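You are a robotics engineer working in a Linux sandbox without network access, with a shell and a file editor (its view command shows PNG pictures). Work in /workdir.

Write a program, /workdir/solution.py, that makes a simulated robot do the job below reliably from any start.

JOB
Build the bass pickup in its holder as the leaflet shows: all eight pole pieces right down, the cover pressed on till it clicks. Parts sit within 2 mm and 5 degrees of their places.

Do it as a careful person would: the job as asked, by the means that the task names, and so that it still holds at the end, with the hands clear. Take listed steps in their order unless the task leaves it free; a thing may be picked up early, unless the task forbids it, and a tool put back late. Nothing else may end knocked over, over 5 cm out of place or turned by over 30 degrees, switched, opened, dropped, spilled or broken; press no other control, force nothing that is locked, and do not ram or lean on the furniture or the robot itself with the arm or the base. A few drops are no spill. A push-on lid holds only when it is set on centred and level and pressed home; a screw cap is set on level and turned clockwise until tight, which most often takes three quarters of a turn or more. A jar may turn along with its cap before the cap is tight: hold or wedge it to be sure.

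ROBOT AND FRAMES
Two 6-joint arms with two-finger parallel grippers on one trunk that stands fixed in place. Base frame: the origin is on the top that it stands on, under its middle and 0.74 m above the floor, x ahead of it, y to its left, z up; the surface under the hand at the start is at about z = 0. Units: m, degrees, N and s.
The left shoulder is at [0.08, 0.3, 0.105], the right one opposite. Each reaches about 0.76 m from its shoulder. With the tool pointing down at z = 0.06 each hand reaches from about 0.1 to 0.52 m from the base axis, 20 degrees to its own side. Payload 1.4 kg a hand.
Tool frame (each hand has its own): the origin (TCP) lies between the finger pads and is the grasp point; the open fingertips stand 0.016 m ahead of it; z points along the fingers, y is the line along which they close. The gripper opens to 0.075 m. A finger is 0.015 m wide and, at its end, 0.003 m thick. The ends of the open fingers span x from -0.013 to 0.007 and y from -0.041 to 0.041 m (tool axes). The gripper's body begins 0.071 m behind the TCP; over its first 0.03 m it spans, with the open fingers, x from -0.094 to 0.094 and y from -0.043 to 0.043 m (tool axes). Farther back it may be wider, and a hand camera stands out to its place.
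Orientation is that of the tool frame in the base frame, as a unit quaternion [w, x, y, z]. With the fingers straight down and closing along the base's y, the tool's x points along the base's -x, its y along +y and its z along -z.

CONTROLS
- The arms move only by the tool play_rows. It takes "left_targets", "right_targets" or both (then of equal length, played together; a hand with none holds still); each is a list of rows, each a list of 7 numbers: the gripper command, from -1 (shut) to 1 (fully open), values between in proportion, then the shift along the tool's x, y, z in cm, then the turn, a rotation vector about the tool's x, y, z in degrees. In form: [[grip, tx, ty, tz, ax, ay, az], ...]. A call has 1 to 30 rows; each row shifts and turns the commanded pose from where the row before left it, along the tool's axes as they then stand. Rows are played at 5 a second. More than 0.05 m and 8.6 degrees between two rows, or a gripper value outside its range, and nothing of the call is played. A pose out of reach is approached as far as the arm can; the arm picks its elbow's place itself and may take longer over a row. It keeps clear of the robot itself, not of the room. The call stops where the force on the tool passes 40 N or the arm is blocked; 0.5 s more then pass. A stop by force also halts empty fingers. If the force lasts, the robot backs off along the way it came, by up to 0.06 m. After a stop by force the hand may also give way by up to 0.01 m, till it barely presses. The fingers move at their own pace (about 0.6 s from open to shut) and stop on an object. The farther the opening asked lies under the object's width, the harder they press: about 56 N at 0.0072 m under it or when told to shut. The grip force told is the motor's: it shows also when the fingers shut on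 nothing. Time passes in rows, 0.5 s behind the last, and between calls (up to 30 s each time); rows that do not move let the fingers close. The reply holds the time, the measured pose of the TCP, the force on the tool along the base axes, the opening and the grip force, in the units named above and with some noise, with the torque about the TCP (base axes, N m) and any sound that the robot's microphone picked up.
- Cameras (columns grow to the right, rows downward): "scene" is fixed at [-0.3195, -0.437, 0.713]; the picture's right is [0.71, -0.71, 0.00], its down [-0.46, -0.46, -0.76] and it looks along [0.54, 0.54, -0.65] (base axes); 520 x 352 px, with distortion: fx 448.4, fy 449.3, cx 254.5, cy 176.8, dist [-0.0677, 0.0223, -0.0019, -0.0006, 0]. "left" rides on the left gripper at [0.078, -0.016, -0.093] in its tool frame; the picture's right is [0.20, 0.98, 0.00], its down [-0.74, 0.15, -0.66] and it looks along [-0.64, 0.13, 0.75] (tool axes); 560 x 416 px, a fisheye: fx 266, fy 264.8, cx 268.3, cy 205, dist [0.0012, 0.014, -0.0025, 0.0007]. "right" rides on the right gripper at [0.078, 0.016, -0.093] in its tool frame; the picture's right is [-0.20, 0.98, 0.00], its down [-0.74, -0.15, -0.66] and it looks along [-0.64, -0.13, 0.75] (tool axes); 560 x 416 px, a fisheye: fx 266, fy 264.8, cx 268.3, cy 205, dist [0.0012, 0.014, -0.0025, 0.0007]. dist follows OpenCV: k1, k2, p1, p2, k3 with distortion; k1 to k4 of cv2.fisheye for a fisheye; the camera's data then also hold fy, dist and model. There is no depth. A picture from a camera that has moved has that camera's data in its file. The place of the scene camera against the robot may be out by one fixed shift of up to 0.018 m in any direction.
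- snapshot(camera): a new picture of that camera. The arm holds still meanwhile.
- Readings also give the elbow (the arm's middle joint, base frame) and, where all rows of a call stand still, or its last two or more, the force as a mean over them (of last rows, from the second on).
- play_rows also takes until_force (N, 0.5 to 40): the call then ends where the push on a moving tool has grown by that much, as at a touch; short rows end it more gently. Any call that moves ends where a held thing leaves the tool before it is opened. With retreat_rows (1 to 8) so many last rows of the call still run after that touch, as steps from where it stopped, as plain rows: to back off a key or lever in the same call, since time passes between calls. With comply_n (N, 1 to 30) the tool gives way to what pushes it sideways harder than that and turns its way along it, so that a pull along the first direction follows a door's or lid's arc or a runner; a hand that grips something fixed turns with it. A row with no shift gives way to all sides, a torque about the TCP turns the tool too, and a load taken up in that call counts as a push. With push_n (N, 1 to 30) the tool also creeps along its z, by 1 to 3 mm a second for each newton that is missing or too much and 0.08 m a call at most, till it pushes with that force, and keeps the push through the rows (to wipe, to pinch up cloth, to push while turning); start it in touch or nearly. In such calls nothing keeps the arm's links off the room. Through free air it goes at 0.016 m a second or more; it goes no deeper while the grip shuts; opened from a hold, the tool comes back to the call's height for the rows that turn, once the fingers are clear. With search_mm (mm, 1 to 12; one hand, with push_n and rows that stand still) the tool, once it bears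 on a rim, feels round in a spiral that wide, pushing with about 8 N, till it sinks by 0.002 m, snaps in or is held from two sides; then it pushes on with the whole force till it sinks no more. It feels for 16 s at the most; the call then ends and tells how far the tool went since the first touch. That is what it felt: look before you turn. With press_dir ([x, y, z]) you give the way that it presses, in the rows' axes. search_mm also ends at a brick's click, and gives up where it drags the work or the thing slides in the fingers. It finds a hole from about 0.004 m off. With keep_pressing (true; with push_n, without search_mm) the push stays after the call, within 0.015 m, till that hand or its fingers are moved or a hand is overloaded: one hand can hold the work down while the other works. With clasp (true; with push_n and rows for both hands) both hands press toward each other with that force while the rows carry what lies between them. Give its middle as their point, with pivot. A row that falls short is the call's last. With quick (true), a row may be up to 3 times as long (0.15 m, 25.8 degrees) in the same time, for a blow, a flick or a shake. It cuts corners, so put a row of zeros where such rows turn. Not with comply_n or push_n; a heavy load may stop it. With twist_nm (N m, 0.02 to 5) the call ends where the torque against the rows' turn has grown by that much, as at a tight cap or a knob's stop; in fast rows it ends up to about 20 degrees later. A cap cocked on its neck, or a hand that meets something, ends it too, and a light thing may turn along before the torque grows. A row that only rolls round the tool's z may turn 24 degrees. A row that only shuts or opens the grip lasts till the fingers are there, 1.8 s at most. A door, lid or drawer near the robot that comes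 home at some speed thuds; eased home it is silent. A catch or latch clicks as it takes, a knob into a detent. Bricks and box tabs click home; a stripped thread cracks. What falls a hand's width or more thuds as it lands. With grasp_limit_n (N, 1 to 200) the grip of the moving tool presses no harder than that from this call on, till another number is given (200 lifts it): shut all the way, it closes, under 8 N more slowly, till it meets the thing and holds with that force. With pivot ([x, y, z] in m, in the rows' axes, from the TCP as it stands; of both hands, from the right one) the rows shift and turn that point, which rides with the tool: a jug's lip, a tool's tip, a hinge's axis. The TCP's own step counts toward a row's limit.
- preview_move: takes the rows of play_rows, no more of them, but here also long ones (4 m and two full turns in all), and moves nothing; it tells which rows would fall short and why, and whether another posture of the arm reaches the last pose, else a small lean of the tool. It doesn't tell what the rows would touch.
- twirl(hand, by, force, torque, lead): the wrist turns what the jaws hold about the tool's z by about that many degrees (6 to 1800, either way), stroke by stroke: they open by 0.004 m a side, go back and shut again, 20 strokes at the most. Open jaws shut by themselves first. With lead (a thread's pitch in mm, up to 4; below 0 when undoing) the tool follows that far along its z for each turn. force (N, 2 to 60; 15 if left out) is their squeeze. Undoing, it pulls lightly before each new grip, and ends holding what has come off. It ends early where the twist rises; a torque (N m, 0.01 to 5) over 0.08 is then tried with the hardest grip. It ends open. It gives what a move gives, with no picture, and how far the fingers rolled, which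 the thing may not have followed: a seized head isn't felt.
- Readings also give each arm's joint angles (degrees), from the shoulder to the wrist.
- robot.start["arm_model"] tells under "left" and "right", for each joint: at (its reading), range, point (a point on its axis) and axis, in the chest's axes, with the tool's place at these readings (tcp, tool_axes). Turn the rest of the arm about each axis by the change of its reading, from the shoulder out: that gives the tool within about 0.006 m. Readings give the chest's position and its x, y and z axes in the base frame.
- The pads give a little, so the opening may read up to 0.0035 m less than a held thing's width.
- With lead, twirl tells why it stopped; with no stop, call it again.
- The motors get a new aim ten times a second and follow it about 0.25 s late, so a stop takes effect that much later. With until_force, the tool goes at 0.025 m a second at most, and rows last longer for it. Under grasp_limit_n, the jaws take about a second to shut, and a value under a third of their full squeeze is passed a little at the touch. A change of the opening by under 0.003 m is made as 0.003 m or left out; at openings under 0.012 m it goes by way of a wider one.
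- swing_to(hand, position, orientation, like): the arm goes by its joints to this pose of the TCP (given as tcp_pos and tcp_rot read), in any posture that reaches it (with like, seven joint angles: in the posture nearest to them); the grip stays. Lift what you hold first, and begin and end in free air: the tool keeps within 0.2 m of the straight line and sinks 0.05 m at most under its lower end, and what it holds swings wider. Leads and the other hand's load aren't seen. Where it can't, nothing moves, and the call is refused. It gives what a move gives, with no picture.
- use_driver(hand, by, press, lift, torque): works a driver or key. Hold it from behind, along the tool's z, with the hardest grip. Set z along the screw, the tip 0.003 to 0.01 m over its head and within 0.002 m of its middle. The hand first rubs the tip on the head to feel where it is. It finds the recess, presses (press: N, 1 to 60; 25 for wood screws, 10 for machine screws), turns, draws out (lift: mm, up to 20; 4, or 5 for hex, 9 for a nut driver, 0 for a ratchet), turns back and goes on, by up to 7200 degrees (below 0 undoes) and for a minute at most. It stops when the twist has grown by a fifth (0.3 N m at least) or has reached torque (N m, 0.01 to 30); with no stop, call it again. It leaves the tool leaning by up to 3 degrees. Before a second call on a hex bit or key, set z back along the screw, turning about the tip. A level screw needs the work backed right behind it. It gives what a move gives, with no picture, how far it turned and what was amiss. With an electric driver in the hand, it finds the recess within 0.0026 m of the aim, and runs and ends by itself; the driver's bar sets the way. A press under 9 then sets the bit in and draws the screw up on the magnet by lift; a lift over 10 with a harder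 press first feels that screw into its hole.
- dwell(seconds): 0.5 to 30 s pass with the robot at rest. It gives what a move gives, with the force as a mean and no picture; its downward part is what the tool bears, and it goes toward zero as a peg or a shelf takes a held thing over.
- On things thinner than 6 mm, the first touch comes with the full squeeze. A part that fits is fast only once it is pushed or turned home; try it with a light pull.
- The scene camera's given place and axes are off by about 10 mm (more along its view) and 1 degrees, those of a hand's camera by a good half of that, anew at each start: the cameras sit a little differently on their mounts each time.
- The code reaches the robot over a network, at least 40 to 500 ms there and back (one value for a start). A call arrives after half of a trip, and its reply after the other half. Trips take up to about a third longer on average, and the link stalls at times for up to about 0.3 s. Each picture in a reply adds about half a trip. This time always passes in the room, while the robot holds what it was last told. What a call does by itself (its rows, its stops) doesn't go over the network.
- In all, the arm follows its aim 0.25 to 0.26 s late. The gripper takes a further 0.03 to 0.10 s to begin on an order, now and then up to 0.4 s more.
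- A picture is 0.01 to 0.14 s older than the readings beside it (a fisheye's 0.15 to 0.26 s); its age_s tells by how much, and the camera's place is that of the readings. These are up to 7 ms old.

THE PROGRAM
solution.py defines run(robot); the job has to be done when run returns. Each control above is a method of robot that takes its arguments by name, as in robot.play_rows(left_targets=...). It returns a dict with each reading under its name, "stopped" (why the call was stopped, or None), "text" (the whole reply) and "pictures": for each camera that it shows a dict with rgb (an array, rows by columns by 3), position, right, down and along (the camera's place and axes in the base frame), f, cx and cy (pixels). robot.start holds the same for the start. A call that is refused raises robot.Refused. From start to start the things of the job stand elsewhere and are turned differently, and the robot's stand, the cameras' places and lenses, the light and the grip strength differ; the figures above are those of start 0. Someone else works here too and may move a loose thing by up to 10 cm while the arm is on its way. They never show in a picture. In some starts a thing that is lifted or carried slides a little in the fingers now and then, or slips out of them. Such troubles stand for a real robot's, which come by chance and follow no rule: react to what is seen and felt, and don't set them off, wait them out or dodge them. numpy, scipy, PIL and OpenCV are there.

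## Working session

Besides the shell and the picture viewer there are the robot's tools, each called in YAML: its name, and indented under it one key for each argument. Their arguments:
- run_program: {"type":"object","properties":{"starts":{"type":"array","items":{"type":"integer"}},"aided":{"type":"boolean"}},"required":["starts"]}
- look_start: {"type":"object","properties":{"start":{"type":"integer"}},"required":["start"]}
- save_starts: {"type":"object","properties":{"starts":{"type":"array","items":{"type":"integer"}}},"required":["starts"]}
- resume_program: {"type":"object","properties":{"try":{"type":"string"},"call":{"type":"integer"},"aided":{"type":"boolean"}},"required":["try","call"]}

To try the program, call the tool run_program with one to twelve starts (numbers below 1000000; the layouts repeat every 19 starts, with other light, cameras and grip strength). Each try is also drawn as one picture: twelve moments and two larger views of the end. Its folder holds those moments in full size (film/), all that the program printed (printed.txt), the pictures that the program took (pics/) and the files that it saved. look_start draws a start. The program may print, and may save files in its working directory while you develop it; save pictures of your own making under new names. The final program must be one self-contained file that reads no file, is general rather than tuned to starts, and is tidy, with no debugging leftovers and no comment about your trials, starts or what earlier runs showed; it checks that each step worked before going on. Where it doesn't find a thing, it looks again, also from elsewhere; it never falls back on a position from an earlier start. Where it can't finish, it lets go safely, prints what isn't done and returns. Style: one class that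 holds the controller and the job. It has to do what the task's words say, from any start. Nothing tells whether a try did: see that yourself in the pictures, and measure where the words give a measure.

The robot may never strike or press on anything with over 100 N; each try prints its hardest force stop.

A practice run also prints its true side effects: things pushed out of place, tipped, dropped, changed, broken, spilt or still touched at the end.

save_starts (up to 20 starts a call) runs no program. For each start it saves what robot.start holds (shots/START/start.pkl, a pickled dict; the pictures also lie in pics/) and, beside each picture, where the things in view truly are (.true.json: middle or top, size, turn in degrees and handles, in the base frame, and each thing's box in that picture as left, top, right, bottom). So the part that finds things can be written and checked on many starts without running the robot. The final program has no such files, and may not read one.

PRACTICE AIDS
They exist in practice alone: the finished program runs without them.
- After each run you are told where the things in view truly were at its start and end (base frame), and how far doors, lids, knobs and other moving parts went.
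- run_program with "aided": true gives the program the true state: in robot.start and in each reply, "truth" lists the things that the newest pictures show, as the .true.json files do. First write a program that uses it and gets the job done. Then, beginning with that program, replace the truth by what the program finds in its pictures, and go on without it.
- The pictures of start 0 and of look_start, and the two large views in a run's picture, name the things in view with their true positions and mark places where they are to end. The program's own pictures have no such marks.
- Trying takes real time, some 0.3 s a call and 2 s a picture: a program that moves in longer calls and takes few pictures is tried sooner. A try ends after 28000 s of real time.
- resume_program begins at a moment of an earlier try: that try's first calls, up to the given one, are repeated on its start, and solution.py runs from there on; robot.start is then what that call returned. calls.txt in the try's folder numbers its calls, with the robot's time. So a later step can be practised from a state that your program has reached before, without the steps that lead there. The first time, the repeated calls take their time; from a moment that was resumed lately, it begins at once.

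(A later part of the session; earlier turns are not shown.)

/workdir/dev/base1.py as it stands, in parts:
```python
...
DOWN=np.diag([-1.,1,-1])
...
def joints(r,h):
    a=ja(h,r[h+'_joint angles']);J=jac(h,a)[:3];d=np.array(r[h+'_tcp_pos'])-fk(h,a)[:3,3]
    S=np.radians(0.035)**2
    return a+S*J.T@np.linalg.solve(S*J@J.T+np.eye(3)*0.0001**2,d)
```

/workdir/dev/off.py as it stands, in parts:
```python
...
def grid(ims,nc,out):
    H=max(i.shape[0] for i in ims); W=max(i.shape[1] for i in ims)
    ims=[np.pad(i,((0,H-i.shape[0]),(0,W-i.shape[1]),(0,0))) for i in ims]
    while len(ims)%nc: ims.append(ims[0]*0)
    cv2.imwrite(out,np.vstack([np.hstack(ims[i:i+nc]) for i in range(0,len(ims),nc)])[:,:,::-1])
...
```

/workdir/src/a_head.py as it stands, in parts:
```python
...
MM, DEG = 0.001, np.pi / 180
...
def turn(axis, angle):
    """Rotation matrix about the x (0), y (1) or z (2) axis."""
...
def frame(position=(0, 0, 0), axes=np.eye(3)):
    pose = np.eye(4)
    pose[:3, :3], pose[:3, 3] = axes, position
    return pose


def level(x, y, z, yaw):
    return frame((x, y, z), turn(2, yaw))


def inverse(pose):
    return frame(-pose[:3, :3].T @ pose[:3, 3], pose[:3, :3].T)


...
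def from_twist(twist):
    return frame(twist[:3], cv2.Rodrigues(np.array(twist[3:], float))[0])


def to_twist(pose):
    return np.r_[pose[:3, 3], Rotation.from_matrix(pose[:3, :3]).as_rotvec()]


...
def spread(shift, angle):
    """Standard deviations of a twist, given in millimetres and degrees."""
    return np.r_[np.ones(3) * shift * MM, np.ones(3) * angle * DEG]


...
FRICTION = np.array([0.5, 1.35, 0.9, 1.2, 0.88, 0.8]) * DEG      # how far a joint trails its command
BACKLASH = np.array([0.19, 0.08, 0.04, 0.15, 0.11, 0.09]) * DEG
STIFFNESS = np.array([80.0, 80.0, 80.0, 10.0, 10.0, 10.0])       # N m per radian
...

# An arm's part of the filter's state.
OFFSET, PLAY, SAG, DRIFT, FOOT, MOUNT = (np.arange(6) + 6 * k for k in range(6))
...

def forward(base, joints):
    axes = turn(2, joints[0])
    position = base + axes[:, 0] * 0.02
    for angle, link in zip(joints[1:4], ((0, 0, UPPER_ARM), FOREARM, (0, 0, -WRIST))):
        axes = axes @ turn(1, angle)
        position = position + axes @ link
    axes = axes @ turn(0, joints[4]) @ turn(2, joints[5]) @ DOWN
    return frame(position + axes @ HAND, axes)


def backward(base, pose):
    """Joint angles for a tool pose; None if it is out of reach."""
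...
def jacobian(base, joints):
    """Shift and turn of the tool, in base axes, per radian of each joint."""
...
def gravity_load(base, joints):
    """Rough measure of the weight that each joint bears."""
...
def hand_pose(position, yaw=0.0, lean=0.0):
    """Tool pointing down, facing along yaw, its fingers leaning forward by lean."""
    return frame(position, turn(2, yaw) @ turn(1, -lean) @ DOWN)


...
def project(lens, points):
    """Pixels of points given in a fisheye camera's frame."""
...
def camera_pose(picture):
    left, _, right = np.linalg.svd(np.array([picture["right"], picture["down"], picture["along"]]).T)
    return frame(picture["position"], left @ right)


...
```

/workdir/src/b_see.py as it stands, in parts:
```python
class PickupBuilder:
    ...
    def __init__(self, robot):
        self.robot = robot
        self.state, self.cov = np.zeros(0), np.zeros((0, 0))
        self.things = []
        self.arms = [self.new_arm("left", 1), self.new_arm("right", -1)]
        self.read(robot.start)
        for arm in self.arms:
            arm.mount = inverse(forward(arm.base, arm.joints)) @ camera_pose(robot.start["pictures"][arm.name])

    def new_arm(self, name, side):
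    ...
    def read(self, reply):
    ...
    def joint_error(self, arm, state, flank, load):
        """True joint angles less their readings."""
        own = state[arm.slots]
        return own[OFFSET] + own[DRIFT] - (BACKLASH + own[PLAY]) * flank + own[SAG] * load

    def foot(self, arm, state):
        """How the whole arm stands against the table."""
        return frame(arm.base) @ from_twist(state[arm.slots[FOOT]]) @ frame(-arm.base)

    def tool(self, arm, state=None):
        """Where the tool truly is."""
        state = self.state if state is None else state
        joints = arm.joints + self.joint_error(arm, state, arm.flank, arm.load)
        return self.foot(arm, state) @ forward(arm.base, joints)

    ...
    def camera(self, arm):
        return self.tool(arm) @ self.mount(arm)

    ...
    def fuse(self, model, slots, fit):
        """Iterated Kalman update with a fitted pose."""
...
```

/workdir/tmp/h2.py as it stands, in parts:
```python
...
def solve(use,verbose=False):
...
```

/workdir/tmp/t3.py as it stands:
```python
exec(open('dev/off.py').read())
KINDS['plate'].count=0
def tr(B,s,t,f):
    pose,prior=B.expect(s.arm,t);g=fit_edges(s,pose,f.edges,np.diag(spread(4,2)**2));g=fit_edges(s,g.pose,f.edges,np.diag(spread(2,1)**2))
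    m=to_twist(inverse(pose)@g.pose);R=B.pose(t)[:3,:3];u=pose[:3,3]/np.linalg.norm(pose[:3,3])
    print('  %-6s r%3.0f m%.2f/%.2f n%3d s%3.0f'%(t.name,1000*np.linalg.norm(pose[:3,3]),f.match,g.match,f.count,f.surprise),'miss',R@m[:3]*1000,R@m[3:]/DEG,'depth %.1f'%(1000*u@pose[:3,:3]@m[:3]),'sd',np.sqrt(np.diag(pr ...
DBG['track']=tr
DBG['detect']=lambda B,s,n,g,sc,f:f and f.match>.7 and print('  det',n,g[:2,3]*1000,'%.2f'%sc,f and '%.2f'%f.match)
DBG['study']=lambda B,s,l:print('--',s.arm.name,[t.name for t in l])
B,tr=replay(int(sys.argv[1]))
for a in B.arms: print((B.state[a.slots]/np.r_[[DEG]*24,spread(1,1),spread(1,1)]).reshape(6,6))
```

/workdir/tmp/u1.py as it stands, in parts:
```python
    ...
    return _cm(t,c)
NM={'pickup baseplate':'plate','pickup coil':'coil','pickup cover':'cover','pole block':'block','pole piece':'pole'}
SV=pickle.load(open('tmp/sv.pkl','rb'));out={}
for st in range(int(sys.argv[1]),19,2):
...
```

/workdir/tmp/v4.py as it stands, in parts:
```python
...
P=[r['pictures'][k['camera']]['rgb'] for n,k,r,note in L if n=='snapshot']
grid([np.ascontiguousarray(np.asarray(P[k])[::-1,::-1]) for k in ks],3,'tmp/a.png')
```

```bash
cd /workdir; cat > tmp/w2.py <<'E'
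exec(open('dev/off.py').read())
from scipy.optimize import least_squares
U=pickle.load(open('tmp/u2.pkl','rb'))
names=[f'off{j+1}' for j in range(6)]+[f'play{j+1}' for j in range(6)]+[f'sag{j+1}' for j in range(6)]+['foot'+c for c in 'x y z rx ry rz'.split()]+['tool'+c for c in 'x y z rx ry rz'.split()]+[f'scale{j+1}' for j in range(6)]+['radial','upper','fore','forez','wrist','roll2','roll3','yaw3']
def fw(base,joints,e):
    axes = turn(2, joints[0])
    position = base + axes[:, 0] * (0.02+e[0]*MM)
    for k,(angle, link) in enumerate(zip(joints[1:4], ((0, 0, UPPER_ARM+e[1]*MM), FOREARM+np.array([e[2],0,e[3]])*MM, (0, 0, -WRIST-e[4]*MM)))):
        if k==0: axes=axes@turn(0,e[5]*DEG)
        axes = axes @ turn(1, angle)
        if k==1: axes=axes@turn(0,e[6]*DEG)@turn(2,e[7]*DEG)
        position = position + axes @ link
    axes = axes @ turn(0, joints[4]) @ turn(2, joints[5]) @ DOWN
    return frame(position + axes @ HAND, axes)
data=[];N=len(names)
for st in range(19):
  for an,side in (('left',1),('right',-1)):
    V=[(v,C,cov) for v,C,cov in U[st,False] if v['arm']==an and np.sqrt(np.diag(cov))[3:].max()<0.5]
    if len(V)<3: continue
    base=np.array([0.06,0.3*side,0.105])
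    def model(x,v,dr=np.zeros(6)):
        fl=np.tanh((v['c']-v['q'])/(0.25*DEG));ld=gravity_load(base,v['q'])
        q=v['q']+x[0:6]*DEG-(BACKLASH+x[6:12]*DEG)*fl+x[12:18]*DEG*ld+dr*DEG+x[30:36]*DEG*(v['q']-np.array([0,20,0,-20,0,0])*DEG)
        return frame(base)@from_twist(x[18:24]*spread(1,1))@frame(-base)@fw(base,q,x[36:])@from_twist(x[24:30]*spread(1,1))@v['X']
    sd0=np.r_[2,2,2,2,2,2,[.05]*6,.01,.2,.3,1,1,.3,3,3,3,1,1,.3,2,2,2,2,2,2,[.01]*6,[.01]*8]
    def res(x): return np.concatenate([to_twist(inverse(C)@model(x,v))/spread(.5,.2) for v,C,cov in V]+[x/sd0])
    x=least_squares(res,np.zeros(N),x_scale=sd0).x
    r=np.concatenate([to_twist(inverse(C)@model(x,v))/spread(1,1) for v,C,cov in V])
    J=np.array([(np.concatenate([to_twist(inverse(C)@model(x+1e-4*e,v))/spread(1,1) for v,C,cov in V])-r)/1e-4 for e in np.eye(N)]).T
    Jd=[np.array([(to_twist(inverse(C)@model(x,v,1e-4*e))-to_twist(inverse(C)@model(x,v)))/spread(1,1)/1e-4 for e in np.eye(6)]).T for v,C,cov in V]
    data.append(dict(y=J@x-r,J=J,Jd=Jd,cov=[c for _,_,c in V],st=st,arm=an,x=x,r=r,q=[v['q'] for v,_,_ in V],
      tool=[to_twist(inverse(forward(base,v['q']))@C@inverse(v['X']))/spread(1,1) for v,C,_ in V],
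      world=[((C@inverse(v['X']))[:3,3]-forward(base,v['q'])[:3,3])/MM for v,C,_ in V]))
pickle.dump((names,data),open('tmp/w2.pkl','wb'))
for d in data[:8]:
    print(d['st'],d['arm'])
    for q,t,w in zip(d['q'],d['tool'],d['world']): print('   ',(q/DEG).round(),t,w)
E
python3 tmp/w2.py
cat > tmp/w3.py <<'E'
import pickle,numpy as np,sys
from scipy.optimize import minimize
from scipy.linalg import block_diag
np.set_printoptions(precision=2,suppress=True,linewidth=190)
names,data=pickle.load(open('tmp/w2.pkl','rb'));N=len(names)
def nll(p,ret=False):
    s=np.exp(p[:N]);dr=np.exp(p[N:N+6]);k=np.exp(p[N+6]);fl=np.exp(p[N+7:N+9]);tot=0;A=np.eye(N)/np.r_[[5]*N]**2;b=np.zeros(N);Ks=[]
    for d in data:
        K=(d['J']*s**2)@d['J'].T+block_diag(*[(Jd*dr**2)@Jd.T+k**2*c+np.diag(np.repeat(fl,3)**2) for Jd,c in zip(d['Jd'],d['cov'])])
        Ki=np.linalg.inv(K);Ks.append((Ki,np.linalg.slogdet(K)[1]))
        Jm=d['J']*mask(d);A=A+Jm.T@Ki@Jm;b=b+Jm.T@Ki@d['y']
    mu=np.linalg.solve(A,b);Ai=np.linalg.inv(A);g=np.zeros(len(p))
    for d,(Ki,ld) in zip(data,Ks):
        r=d['y']-(d['J']*mask(d))@mu;a=Ki@r;tot+=0.5*(r@a+ld);W=Ki-np.outer(a,a)
        g[:N]+=s**2*np.einsum('ij,ik,kj->j',d['J'],W,d['J'])
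        for i,(Jd,c) in enumerate(zip(d['Jd'],d['cov'])):
            Wi=W[6*i:6*i+6,6*i:6*i+6];g[N:N+6]+=dr**2*np.einsum('ij,ik,kj->j',Jd,Wi,Jd);g[N+6]+=k**2*(Wi*c).sum();g[N+7:]+=fl**2*np.diag(Wi).reshape(2,3).sum(1)
    tot+=0.5*(mu**2).sum()/25
    if ret: return mu,np.sqrt(np.diag(Ai))
    return tot,g
M=np.array([n.startswith(('sag','play')) or n in sys.argv[1:] for n in names],float)
def mask(d): return M
o=minimize(nll,np.r_[np.zeros(N)-1,[-2]*6,0,-2,-3],jac=True,method='L-BFGS-B',bounds=[(-6,3)]*(N+9))
mu,se=nll(o.x,True);print('nll',o.fun)
for n,s,m,e,k in zip(names,np.exp(o.x),mu,se,M):
    if s>0.02 or k: print('%-8s sd %.2f'%(n,s),'mean %.2f +- %.2f'%(m,e) if k else '')
print(np.exp(o.x[N:]))
E
python3 tmp/w3.py
```

```text
0 left
    [-28. -16.  24.  -9.  -0. -63.] [ 1.    3.13 -0.07  0.52  1.02  0.72] [3.14 0.98 0.09]
    [-69.   2.  14. -16.  -0. -31.] [ 5.05  5.51  0.64 -0.06  2.18  0.99] [ 6.32  3.99 -0.63]
    [-43.  18.  -5. -22.   0.  -2.] [ 1.5   3.73  0.63 -0.99  1.6   1.5 ] [ 1.65  3.62 -0.84]
    [-34.  10.   9. -24. -13. -65.] [1.99 1.54 0.66 0.9  1.67 0.87] [ 1.81  1.47 -1.15]
0 right
    [  2.   9.   6. -15.   0.  -2.] [ 1.02  1.3  -3.1  -1.96  4.41  2.03] [-1.03  1.29  3.1 ]
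    [ 27. -16.  24.  -9.   0.  63.] [ 4.31  1.66  4.46 -3.86 -0.79  1.98] [-1.64 -4.3  -4.48]
    [ 69.   2.  14. -16.   0.  31.] [17.64 -1.8   2.8  -3.73  2.25  1.8 ] [  4.82 -17.07  -2.72]
    [ 43.  19.  -7. -22.   0.   2.] [ 7.81 -6.87  1.05 -2.01  4.17  1.41] [ -0.49 -10.18  -2.34]
    [ 33.  10.   9. -24.  13.  66.] [ 7.72  2.24  1.64 -3.95 -0.3   2.35] [-0.99 -7.34 -3.53]
1 left
    [ -2.   9.   6. -15.   0.   2.] [-0.04 -1.26 -0.9   1.86  0.05 -1.04] [ 0.04 -1.26  0.9 ]
    [-69.   3.  14. -16.  -0. -31.] [-0.27 -2.53  3.54  1.14  0.01 -0.94] [-2.56  0.2  -3.53]
    [-43.  18.  -6. -22.  -0.  -2.] [ 1.43 -2.41  1.23  1.1   0.11 -0.41] [-2.55 -0.85 -1.46]
    [-34.  10.   9. -24. -14. -66.] [-2.58 -1.83  1.49  0.26 -0.74 -0.75] [-2.3  -2.52 -0.76]
1 right
    [  2.   9.   6. -15.   0.  -2.] [ 1.78 -0.73 -0.39  0.31  1.97 -0.88] [-1.78 -0.73  0.38]
    [ 28. -15.  24.  -8.   0.  62.] [ 3.87 -0.01 -1.53 -1.32  1.83 -0.63] [ 0.02 -3.88  1.51]
    [ 69.   3.  14. -16.   0.  31.] [10.9  -5.65  0.84 -0.57  3.06 -1.01] [ 7.44 -9.76 -0.89]
    [ 43.  18.  -6. -22.   0.   2.] [ 3.52 -5.14  1.12  1.    2.64 -1.41] [ 1.3  -5.95 -1.72]
    [ 34.  10.   8. -24.  14.  66.] [ 5.27 -0.06  0.63 -1.62  2.18 -0.7 ] [ 0.89 -4.84 -1.98]
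2 left
    [-69.   2.  14. -16.   0. -31.] [3.55 4.49 3.51 0.89 1.97 3.7 ] [ 5.05  2.73 -3.49]
    [-43.  19.  -7. -22.  -0.  -3.] [ 1.54  2.32  2.08 -0.15  1.8   4.26] [ 0.83  2.47 -2.3 ]
    [-34.  10.   8. -24. -13. -66.] [0.29 1.45 2.42 1.48 0.95 3.36] [ 1.37 -0.59 -2.41]
2 right
    [  2.   9.   6. -15.  -0.  -2.] [ 0.87 -1.04  1.16 -0.95 -0.9  -0.73] [-0.88 -1.04 -1.16]
    [ 28. -16.  24.  -9.   0.  63.] [-1.71  1.    1.6   0.64 -0.94 -0.68] [-1.    1.71 -1.6 ]
    [ 69.   3.  13. -16.   0.  31.] [-1.55  0.76  1.18  0.03  0.08 -0.81] [-1.03  1.38 -1.18]
    [ 43.  19.  -6. -22.   0.   2.] [ 0.03  2.78  0.16  0.22 -0.23 -1.22] [-1.97  1.97 -0.17]
    [ 34.  10.   9. -25.  14.  66.] [-2.26  0.83 -1.06  0.01  0.25 -1.07] [-1.15  1.74  1.61]
3 left
    [ -2.   9.   6. -15.  -0.   2.] [-0.56 -0.93 -0.35  1.94 -0.3   1.38] [ 0.56 -0.93  0.36]
    [-28. -15.  24.  -9.  -0. -62.] [-3.93  0.67  1.88  0.45 -1.81  1.15] [ 0.67 -3.93 -1.88]
    [-69.   3.  14. -16.  -0. -31.] [ 0.22 -0.2   2.77  1.3  -0.6   1.35] [-0.17  0.27 -2.77]
    [-43.  19.  -6. -22.  -0.  -2.] [ 1.14 -0.53  0.58  1.54 -0.2   1.91] [-1.1   0.35 -0.77]
    [-34.  10.   9. -24. -13. -65.] [-1.91  0.5   0.89  0.49 -1.15  1.48] [ 0.14 -2.13 -0.38]
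3 right
    [ 69.   3.  14. -16.   0.  31.] [-0.91 -2.07  1.22  1.17  1.61 -0.23] [ 1.87  1.25 -1.24]
    [ 43.  19.  -6. -22.   0.   2.] [-0.16  0.91  0.27  1.42  0.67 -0.77] [-0.5   0.79 -0.24]
    [ 33.  10.   9. -24.  14.  66.] [-0.19  0.03 -0.59  0.27  1.46 -0.52] [-0.03  0.03  0.62]
nll 68.16228246886185
off2     sd 0.24 
off3     sd 0.32 
off4     sd 1.87 
off5     sd 1.27 
off6     sd 2.11 
play1    sd 0.00 mean 0.03 +- 0.01
play2    sd 0.00 mean -0.04 +- 0.02
play3    sd 0.00 mean -0.02 +- 0.02
play4    sd 0.02 mean -0.05 +- 0.01
play5    sd 0.00 mean 0.08 +- 0.13
play6    sd 0.00 mean 0.02 +- 0.01
sag1     sd 0.37 mean 0.00 +- 5.00
sag2     sd 0.00 mean -0.07 +- 0.01
sag3     sd 0.00 mean -0.30 +- 0.02
sag4     sd 0.00 mean -0.09 +- 0.11
sag5     sd 0.00 mean -0.17 +- 3.18
sag6     sd 0.37 mean -0.00 +- 5.00
footx    sd 8.88 
footy    sd 2.91 
footrx   sd 0.14 
footry   sd 1.04 
footrz   sd 0.37 
toolx    sd 1.25 
toolrx   sd 0.12 
toolry   sd 0.14 
toolrz   sd 0.45 
scale1   sd 0.06 
scale4   sd 0.56 
scale6   sd 0.03 
fore     sd 1.19 
roll3    sd 0.25 
[0.   0.04 0.   0.   0.05 0.   2.06 0.16 0.04]
```

```bash
cd /workdir; cat > tmp/w4.py <<'E'
exec(open('dev/off.py').read())
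src=open('tmp/w3.py').read()
pre='''
for d in data:
    side=1 if d['arm']=='left' else -1;base=np.array([0.06,0.3*side,0.105])
    r=pickle.load(open(f"shots/{d['st']}/start.pkl",'rb'));q0=backward(base,hand_pose(r[d['arm']+'_tcp_pos']))
    Jh=jacobian(base,q0)[:3]*DEG/MM;J=d['J'].copy();F=J[:,18:21];ld=gravity_load(base,q0);p=(forward(base,q0)[:3,3]-base)
    J[:,0:6]-=F@Jh
    J[:,12:18]-=F@Jh*ld
    if 'FR' in sys.argv:
        for k in range(3): J[:,21+k]-=F@np.cross(np.eye(3)[k],p)*DEG/MM
    J[:,[19,21,23]]*=side
    d['J']=J
'''
src=src.replace("def nll(",pre+"def nll(")
exec(src)
E
python3 tmp/w4.py; python3 tmp/w4.py FR footx footy footz footrx footry footrz  off2 off3 off4 toolx toolz toolry
```

```text
nll -20.887003090117375
off1     sd 0.35 
off2     sd 0.29 
off4     sd 2.11 
off5     sd 1.33 
off6     sd 2.06 
play1    sd 0.00 mean 0.02 +- 0.01
play2    sd 0.00 mean -0.05 +- 0.02
play3    sd 0.00 mean -0.05 +- 0.02
play4    sd 0.04 mean -0.03 +- 0.01
play5    sd 0.00 mean 0.32 +- 0.04
play6    sd 0.00 mean 0.02 +- 0.01
sag1     sd 0.37 mean 0.00 +- 5.00
sag2     sd 0.00 mean -0.06 +- 0.01
sag3     sd 0.00 mean -0.42 +- 0.06
sag4     sd 0.00 mean -0.48 +- 0.09
sag5     sd 0.00 mean 6.06 +- 1.05
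sag6     sd 0.37 mean -0.00 +- 5.00
footx    sd 0.36 
footy    sd 0.40 
footz    sd 4.72 
footrx   sd 0.23 
footry   sd 1.01 
toolx    sd 1.12 
toolrx   sd 0.11 
toolry   sd 0.13 
toolrz   sd 0.58 
scale1   sd 0.09 
scale4   sd 0.15 
roll3    sd 0.13 
[0.   0.05 0.   0.   0.04 0.   2.07 0.12 0.06]
nll -256.7334508587381
off2     sd 0.22 mean 0.06 +- 0.10
off3     sd 0.00 mean 1.83 +- 0.38
off4     sd 2.11 mean 0.07 +- 0.41
off5     sd 1.26 
off6     sd 2.06 
play1    sd 0.00 mean 0.04 +- 0.01
play2    sd 0.00 mean -0.09 +- 0.02
play3    sd 0.00 mean -0.12 +- 0.03
play4    sd 0.04 mean 0.05 +- 0.02
play5    sd 0.00 mean 0.03 +- 0.13
play6    sd 0.00 mean 0.02 +- 0.01
sag1     sd 0.37 mean 0.00 +- 5.00
sag2     sd 0.00 mean -0.12 +- 0.01
sag3     sd 0.00 mean 0.38 +- 0.12
sag4     sd 0.00 mean -0.95 +- 0.16
sag5     sd 0.01 mean -2.29 +- 3.08
sag6     sd 0.37 mean -0.00 +- 5.00
footx    sd 0.33 mean -0.53 +- 0.18
footy    sd 0.00 mean -0.94 +- 0.40
footz    sd 0.04 mean -1.42 +- 0.68
footrx   sd 0.12 mean 0.12 +- 0.03
footry   sd 0.21 mean -1.10 +- 0.04
footrz   sd 0.35 mean -0.11 +- 0.08
toolx    sd 0.22 mean -1.75 +- 0.16
toolz    sd 0.27 mean -2.12 +- 0.67
toolrx   sd 0.12 
toolry   sd 0.10 mean -0.25 +- 0.04
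toolrz   sd 0.74 
scale1   sd 0.10 
scale4   sd 0.12 
wrist    sd 0.03 
roll3    sd 0.20 
[0.04 0.   0.   0.   0.04 0.   2.   0.22 0.03]
```

```bash
cd /workdir; sed -i "s/n.startswith(('sag','play')) or n in/n in/" tmp/w3.py; python3 tmp/w4.py FR footry | tr '\n' ';'; echo; python3 tmp/w4.py FR footry sag2 sag3 sag4 | tr '\n' ';'; echo;  python3 tmp/w4.py FR footry sag2 sag3 sag4 toolx toolz toolry footx footz footy| tr '\n' ';'; echo; python3 tmp/w4.py FR footry sag2 sag3 sag4 toolx toolz toolry footx footz footy play1 play2 play3 play4 play6 footrx radial upper fore forez wrist| tr '\n' ';'
```

```text
nll -38.4222497686787;off2     sd 0.84 ;off4     sd 2.17 ;off5     sd 1.31 ;off6     sd 2.05 ;play4    sd 0.05 ;play5    sd 0.03 ;sag1     sd 0.37 ;sag2     sd 0.03 ;sag6     sd 0.37 ;footrx   sd 0.13 ;footry   sd 0.25 mean -1.00 +- 0.05;footrz   sd 0.38 ;toolx    sd 1.03 ;tooly    sd 0.65 ;toolrx   sd 0.10 ;toolry   sd 0.09 ;toolrz   sd 0.60 ;scale1   sd 0.02 ;scale4   sd 1.26 ;fore     sd 1.27 ;wrist    sd 0.66 ;roll3    sd 0.08 ;[0.05 0.   0.   0.   0.07 0.   2.19 0.23 0.  ];
nll -76.43037326659937;off2     sd 0.15 ;off4     sd 2.13 ;off5     sd 1.32 ;off6     sd 2.15 ;play4    sd 0.05 ;sag1     sd 0.37 ;sag2     sd 0.00 mean -0.10 +- 0.01;sag3     sd 0.00 mean -0.41 +- 0.05;sag4     sd 0.00 mean -0.52 +- 0.09;sag6     sd 0.37 ;footx    sd 0.67 ;footy    sd 0.87 ;footrx   sd 0.14 ;footry   sd 0.14 mean -1.00 +- 0.03;footrz   sd 0.36 ;toolx    sd 1.16 ;tooly    sd 0.61 ;toolrx   sd 0.20 ;toolry   sd 0.10 ;toolrz   sd 0.29 ;scale1   sd 0.09 ;wrist    sd 0.84 ;[0.   0.06 0.   0.   0.07 0.   2.19 0.11 0.06];
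nll -189.08461485467257;off2     sd 0.11 ;off4     sd 2.12 ;off5     sd 1.23 ;off6     sd 2.08 ;play4    sd 0.03 ;sag1     sd 0.37 ;sag2     sd 0.00 mean -0.09 +- 0.01;sag3     sd 0.00 mean -0.42 +- 0.05;sag4     sd 0.00 mean -0.23 +- 0.10;sag5     sd 0.47 ;sag6     sd 0.37 ;footx    sd 0.24 mean -0.95 +- 0.11;footy    sd 0.00 mean -1.04 +- 0.16;footz    sd 0.01 mean -1.33 +- 0.50;footrx   sd 0.17 ;footry   sd 0.12 mean -1.03 +- 0.03;footrz   sd 0.34 ;toolx    sd 0.04 mean -1.65 +- 0.10;toolz    sd 0.23 mean -2.38 +- 0.49;toolrx   sd 0.18 ;toolry   sd 0.13 mean -0.10 +- 0.03;toolrz   sd 0.49 ;scale1   sd 0.07 ;scale4   sd 0.11 ;scale5   sd 0.43 ;roll2    sd 0.11 ;roll3    sd 0.24 ;[0.04 0.04 0.   0.   0.06 0.   2.17 0.14 0.06];
nll -232.20605349569263;off2     sd 0.21 ;off4     sd 2.51 ;off5     sd 1.27 ;off6     sd 2.04 ;play1    sd 0.00 mean 0.02 +- 0.01;play2    sd 0.00 mean -0.05 +- 0.02;play3    sd 0.00 mean -0.09 +- 0.03;play4    sd 0.03 mean 0.02 +- 0.02;play5    sd 0.06 ;play6    sd 0.00 mean 0.02 +- 0.01;sag1     sd 0.37 ;sag2     sd 0.00 mean -0.11 +- 0.01;sag3     sd 0.00 mean 0.16 +- 0.12;sag4     sd 0.00 mean -0.35 +- 0.15;sag5     sd 0.45 ;sag6     sd 0.37 ;footx    sd 0.37 mean -1.05 +- 0.35;footy    sd 0.00 mean -0.78 +- 0.15;footz    sd 0.00 mean 1.68 +- 1.48;footrx   sd 0.12 mean 0.16 +- 0.04;footry   sd 0.20 mean -1.05 +- 0.04;footrz   sd 0.35 ;toolx    sd 0.21 mean -1.36 +- 0.19;toolz    sd 0.31 mean 0.15 +- 0.85;toolrx   sd 0.14 ;toolry   sd 0.11 mean -0.16 +- 0.04;toolrz   sd 0.66 ;scale1   sd 0.09 ;scale4   sd 0.16 ;scale5   sd 0.69 ;radial   sd 0.00 mean -0.33 +- 0.76;upper    sd 0.00 mean 0.18 +- 0.81;fore     sd 0.00 mean 2.39 +- 0.93;forez    sd 0.00 mean -6.55 +- 2.22;wrist    sd 0.00 mean -6.20 +- 1.72;roll3    sd 0.17 ;[0.04 0.02 0.   0.   0.06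 0.   2.   0.21 0.  ];
```

```bash
cd /workdir; python3 - <<'E'
import re
p='src/a_head.py';s=open(p).read()
a=s.index("# An arm's part of the filter's state.");b=s.index("def forward(")
s=s[:a]+'''# An arm's part of the filter's state: errors of its joints, of its stand, its hand and its camera.
OFFSET, PLAY, SAG, DRIFT, FOOT, PALM, MOUNT = (np.arange(6) + 6 * k for k in range(7))
DRIFT_SIZE = np.array([0.05, 0.05, 0.05, 0.07, 0.07, 0.06]) * DEG
ARM_MEAN = np.r_[np.zeros(6), BACKLASH, np.array([0, -0.1, -0.42, -0.3, -0.3, 0]) * DEG, np.zeros(6),
                 spread(0, (0, -1, 0)), spread((-1.6, 0, -1), 0), np.zeros(6)]
ARM_SPREAD = np.r_[np.array([0.4, 0.3, 0.3, 2.2, 1.5, 2.2]) * DEG, np.full(6, 0.05 * DEG),
                   np.array([0, 0.04, 0.1, 0.3, 0.5, 0]) * DEG, DRIFT_SIZE,
                   spread(40, (0.2, 0.25, 0.1)), spread((0.6, 0.6, 1.0), 0.2), spread((5, 4, 6), 0.5)]


'''+s[b:]
s=s.replace("BACKLASH = np.array([0.19, 0.08, 0.04, 0.15, 0.11, 0.09])","BACKLASH = np.array([0.21, 0.05, 0.03, 0.15, 0.11, 0.11])")
open(p,'w').write(s)
p='src/b_see.py';s=open(p).read()
s=s.replace('''            arm.mount = inverse(forward(arm.base, arm.joints)) @ camera_pose(robot.start["pictures"][arm.name])
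''','''            as_read = forward(arm.base, arm.joints)
            arm.mount = inverse(as_read) @ camera_pose(robot.start["pictures"][arm.name])
            # In its starting posture a hand's place is read about right, though its turn is not.
            self.state[arm.slots] = ARM_MEAN
            self.fuse(lambda state: self.tool(arm, state), arm.slots,
                      Record(pose=as_read, information=np.diag(spread(1.5, 1e3) ** -2), pull=np.zeros(6)))
''')
s=s.replace("own[OFFSET] + own[DRIFT] - (BACKLASH + own[PLAY]) * flank","own[OFFSET] + own[DRIFT] - own[PLAY] * flank")
s=s.replace("return self.foot(arm, state) @ forward(arm.base, joints)","return self.foot(arm, state) @ forward(arm.base, joints) @ from_twist(state[arm.slots[PALM]])")
open(p,'w').write(s)
E
sed -i 's/spread(1,1),spread(1,1)\]).reshape(6,6)/spread(1,1),spread(1,1),spread(1,1)]).reshape(7,6)/' tmp/t3.py
time python3 tmp/t2.py
```

```text
0 ci ci hl cv bo  [0.74 0.7 ] [0.42 0.51] [262.  75.] 90
1 hl ci ci bo cv  [ 0.92 -0.27] [0.21 0.62] [312.  75.] 90
2 ci ci hl bo cv  [0.9 0.1] [0.17 0.39] [312.  25.] 90
3 hl ci ci bo cv  [0.68 0.12] [0.32 0.39] [312. 225.] 90
4 hl ci ci bo cv  [1.58 0.07] [0.35 0.51] [312. 125.] 90
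5 hl ci ci bo cv  [0.84 1.21] [0.22 0.78] [312. 125.] 90
6 ci hl ci cv bo  [0.56 0.25] [0.52 0.53] [312.  25.] 90
7 ci hl ci cv bo  [0.67 0.52] [0.58 0.4 ] [312.  25.] 90
8 hl ci bo ci cv  [ 0.69 -0.65] [0.66 0.62] [312.  75.] 90
9 ci hl ci bo cv  [ 1.03 -0.39] [0.14 0.43] [312.  25.] 90
10 ci hl ci bo cv  [1.42 0.14] [0.2  0.41] [312. -25.] 90
11 hl ci ci bo cv  [1.6 0.5] [0.24 0.72] [312.  75.] 90
12 hl ci ci cv bo  [1.53 0.39] [0.2  0.57] [312.  75.] 90
13 ci ci hl cv bo  [ 0.56 -0.59] [0.56 0.42] [312.  25.] 90
14 hl ci ci bo cv  [ 0.77 -0.19] [0.64 0.5 ] [312. 125.] 90
15 ci hl ci bo cv  [ 1.54 -0.47] [0.22 0.51] [313.  25.] 90
16 ci ci hl cv bo  [0.9  0.44] [0.51 0.54] [312.  25.] 90
17 hl ci ci bo cv  [0.78 1.43] [0.48 0.54] [312. 125.] 90
18 ci hl ci bo cv  [1.39 0.06] [0.49 0.61] [312. -75.] 90
holder 112 match [0.86 0.88 0.9  0.94 0.97] surprise [2.69 3.65 5.21 6.41]
block 89 match [0.88 0.89 0.91 0.93 0.96] surprise [2.73 4.6  5.77 8.6 ]
coil 126 match [0.96 0.97 0.99 1.   1.  ] surprise [1.57 2.65 3.75 4.71]
cover 80 match [0.6  0.62 0.75 0.85 0.98] surprise [2.66 3.95 5.25 6.63]
real	1m9.442s
user	1m6.385s
sys	0m1.309s
```

```bash
cd /workdir; cat > tmp/p1.py <<'E'
exec(open('dev/off.py').read())
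SV=pickle.load(open('tmp/sv.pkl','rb'));ims=[];cols=[]
for st in range(19):
    d=SV[st];t=[t for t in d['tr'] if t['name']=='pickup baseplate']
    if not t: print(st,'no plate');continue
    t=t[0];T=d['W']@level(*t['centre'][:2],0.018,t['yaw']*DEG);n=0
    for k,s in enumerate(d['shots']):
        P=inverse(s['cam'])@T;u=project(s['lens'],P[:3,3][None])[0]
        if np.linalg.norm(P[:3,3])>0.33 or not(0<u[0]<560 and 0<u[1]<416) or not s['clear'][int(u[1]),int(u[0])]: continue
        rgb=np.asarray(s['lens']['rgb']);im=np.pad(rgb,((90,90),(90,90),(0,0)))[int(u[1]):int(u[1])+180,int(u[0]):int(u[0])+180][::-1,::-1].copy()
        cv2.putText(im,f'{st}.{k}',(3,14),0,0.5,(255,255,255),1);ims.append(im);n+=1
    print(st,n,end='; ')
grid(ims[:54],9,'tmp/a.png')
E
python3 tmp/p1.py
```

```text
0 2; 1 1; 2 1; 3 1; 4 2; 5 2; 6 1; 7 2; 8 4; 9 2; 10 2; 11 2; 12 2; 13 3; 14 2; 15 3; 16 1; 17 3; 18 3; 
```

View /workdir/tmp/a.png

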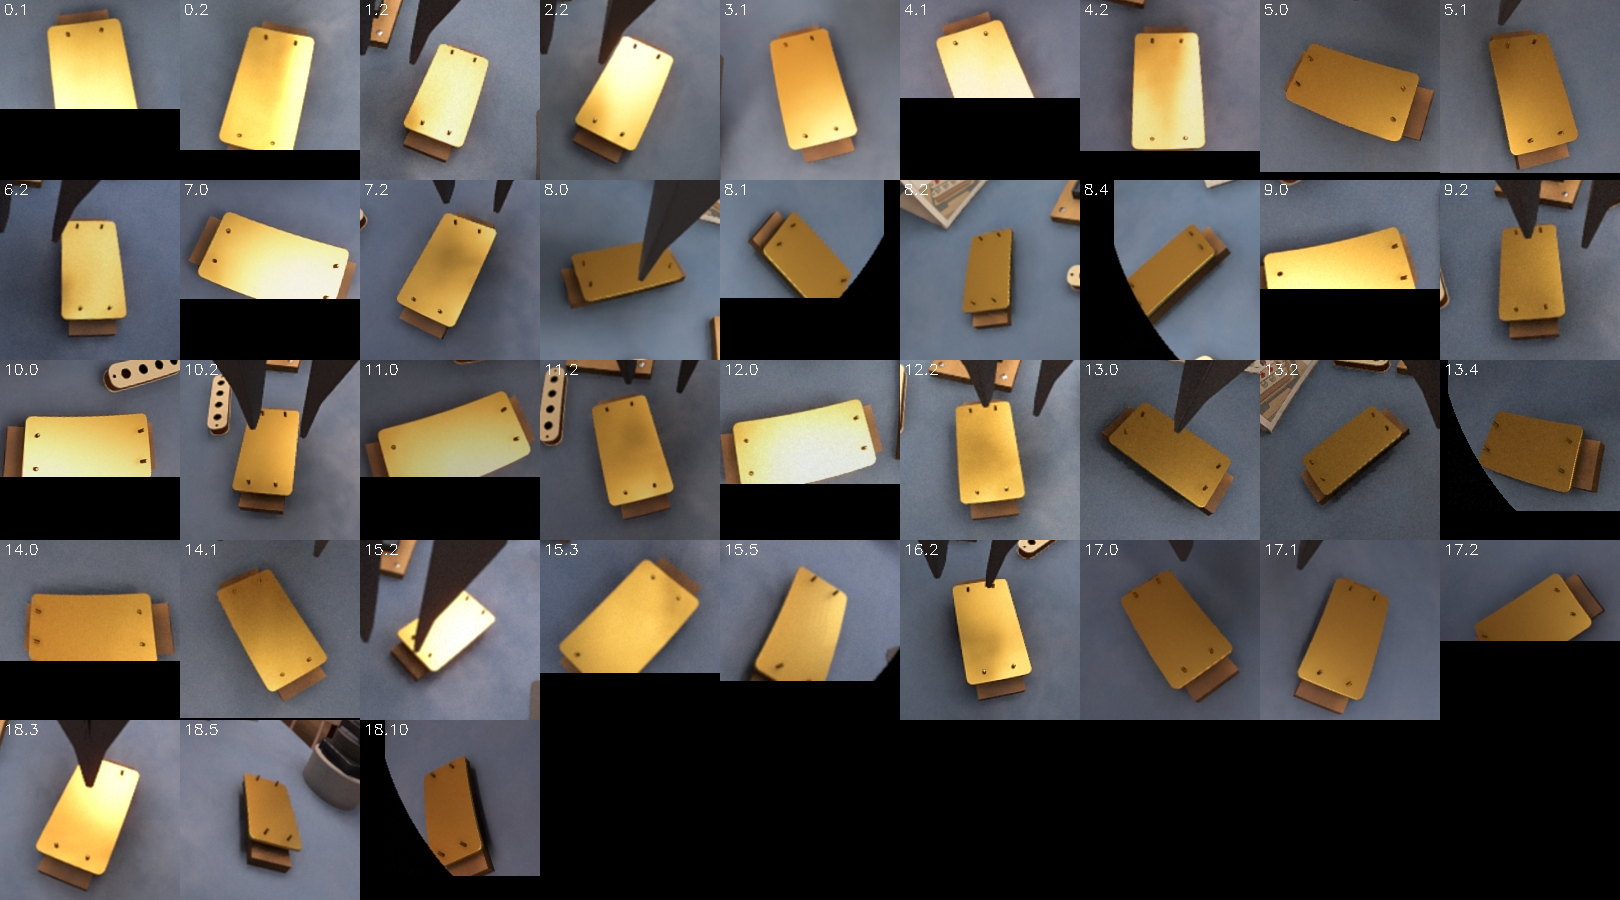

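```bash
cd /workdir; cat > tmp/p2.py <<'E'
exec(open('dev/off.py').read())
SV=pickle.load(open('tmp/sv.pkl','rb'));ims=[]
for st in range(19):
    d=SV[st]
    for t in d['tr']:
      if t['name']!='pole piece': continue
      T=d['W']@level(*t['centre'][:2],t['foot_top_z'][0]+0.0105,0);n=0
      for k,s in enumerate(d['shots']):
        P=inverse(s['cam'])@T;u=project(s['lens'],P[:3,3][None])[0]
        if np.linalg.norm(P[:3,3])>0.30 or not(0<u[0]<560 and 0<u[1]<416) or not s['clear'][int(u[1]),int(u[0])]: continue
        rgb=np.asarray(s['lens']['rgb']);im=np.pad(rgb,((20,20),(20,20),(0,0)))[int(u[1]):int(u[1])+40,int(u[0]):int(u[0])+40][::-1,::-1].copy()
        ims.append(cv2.resize(im,None,fx=2,fy=2,interpolation=cv2.INTER_CUBIC))
print(len(ims))
grid(ims[::2][:200],20,'tmp/a.png')
E
python3 tmp/p2.py
```

```text
481
```

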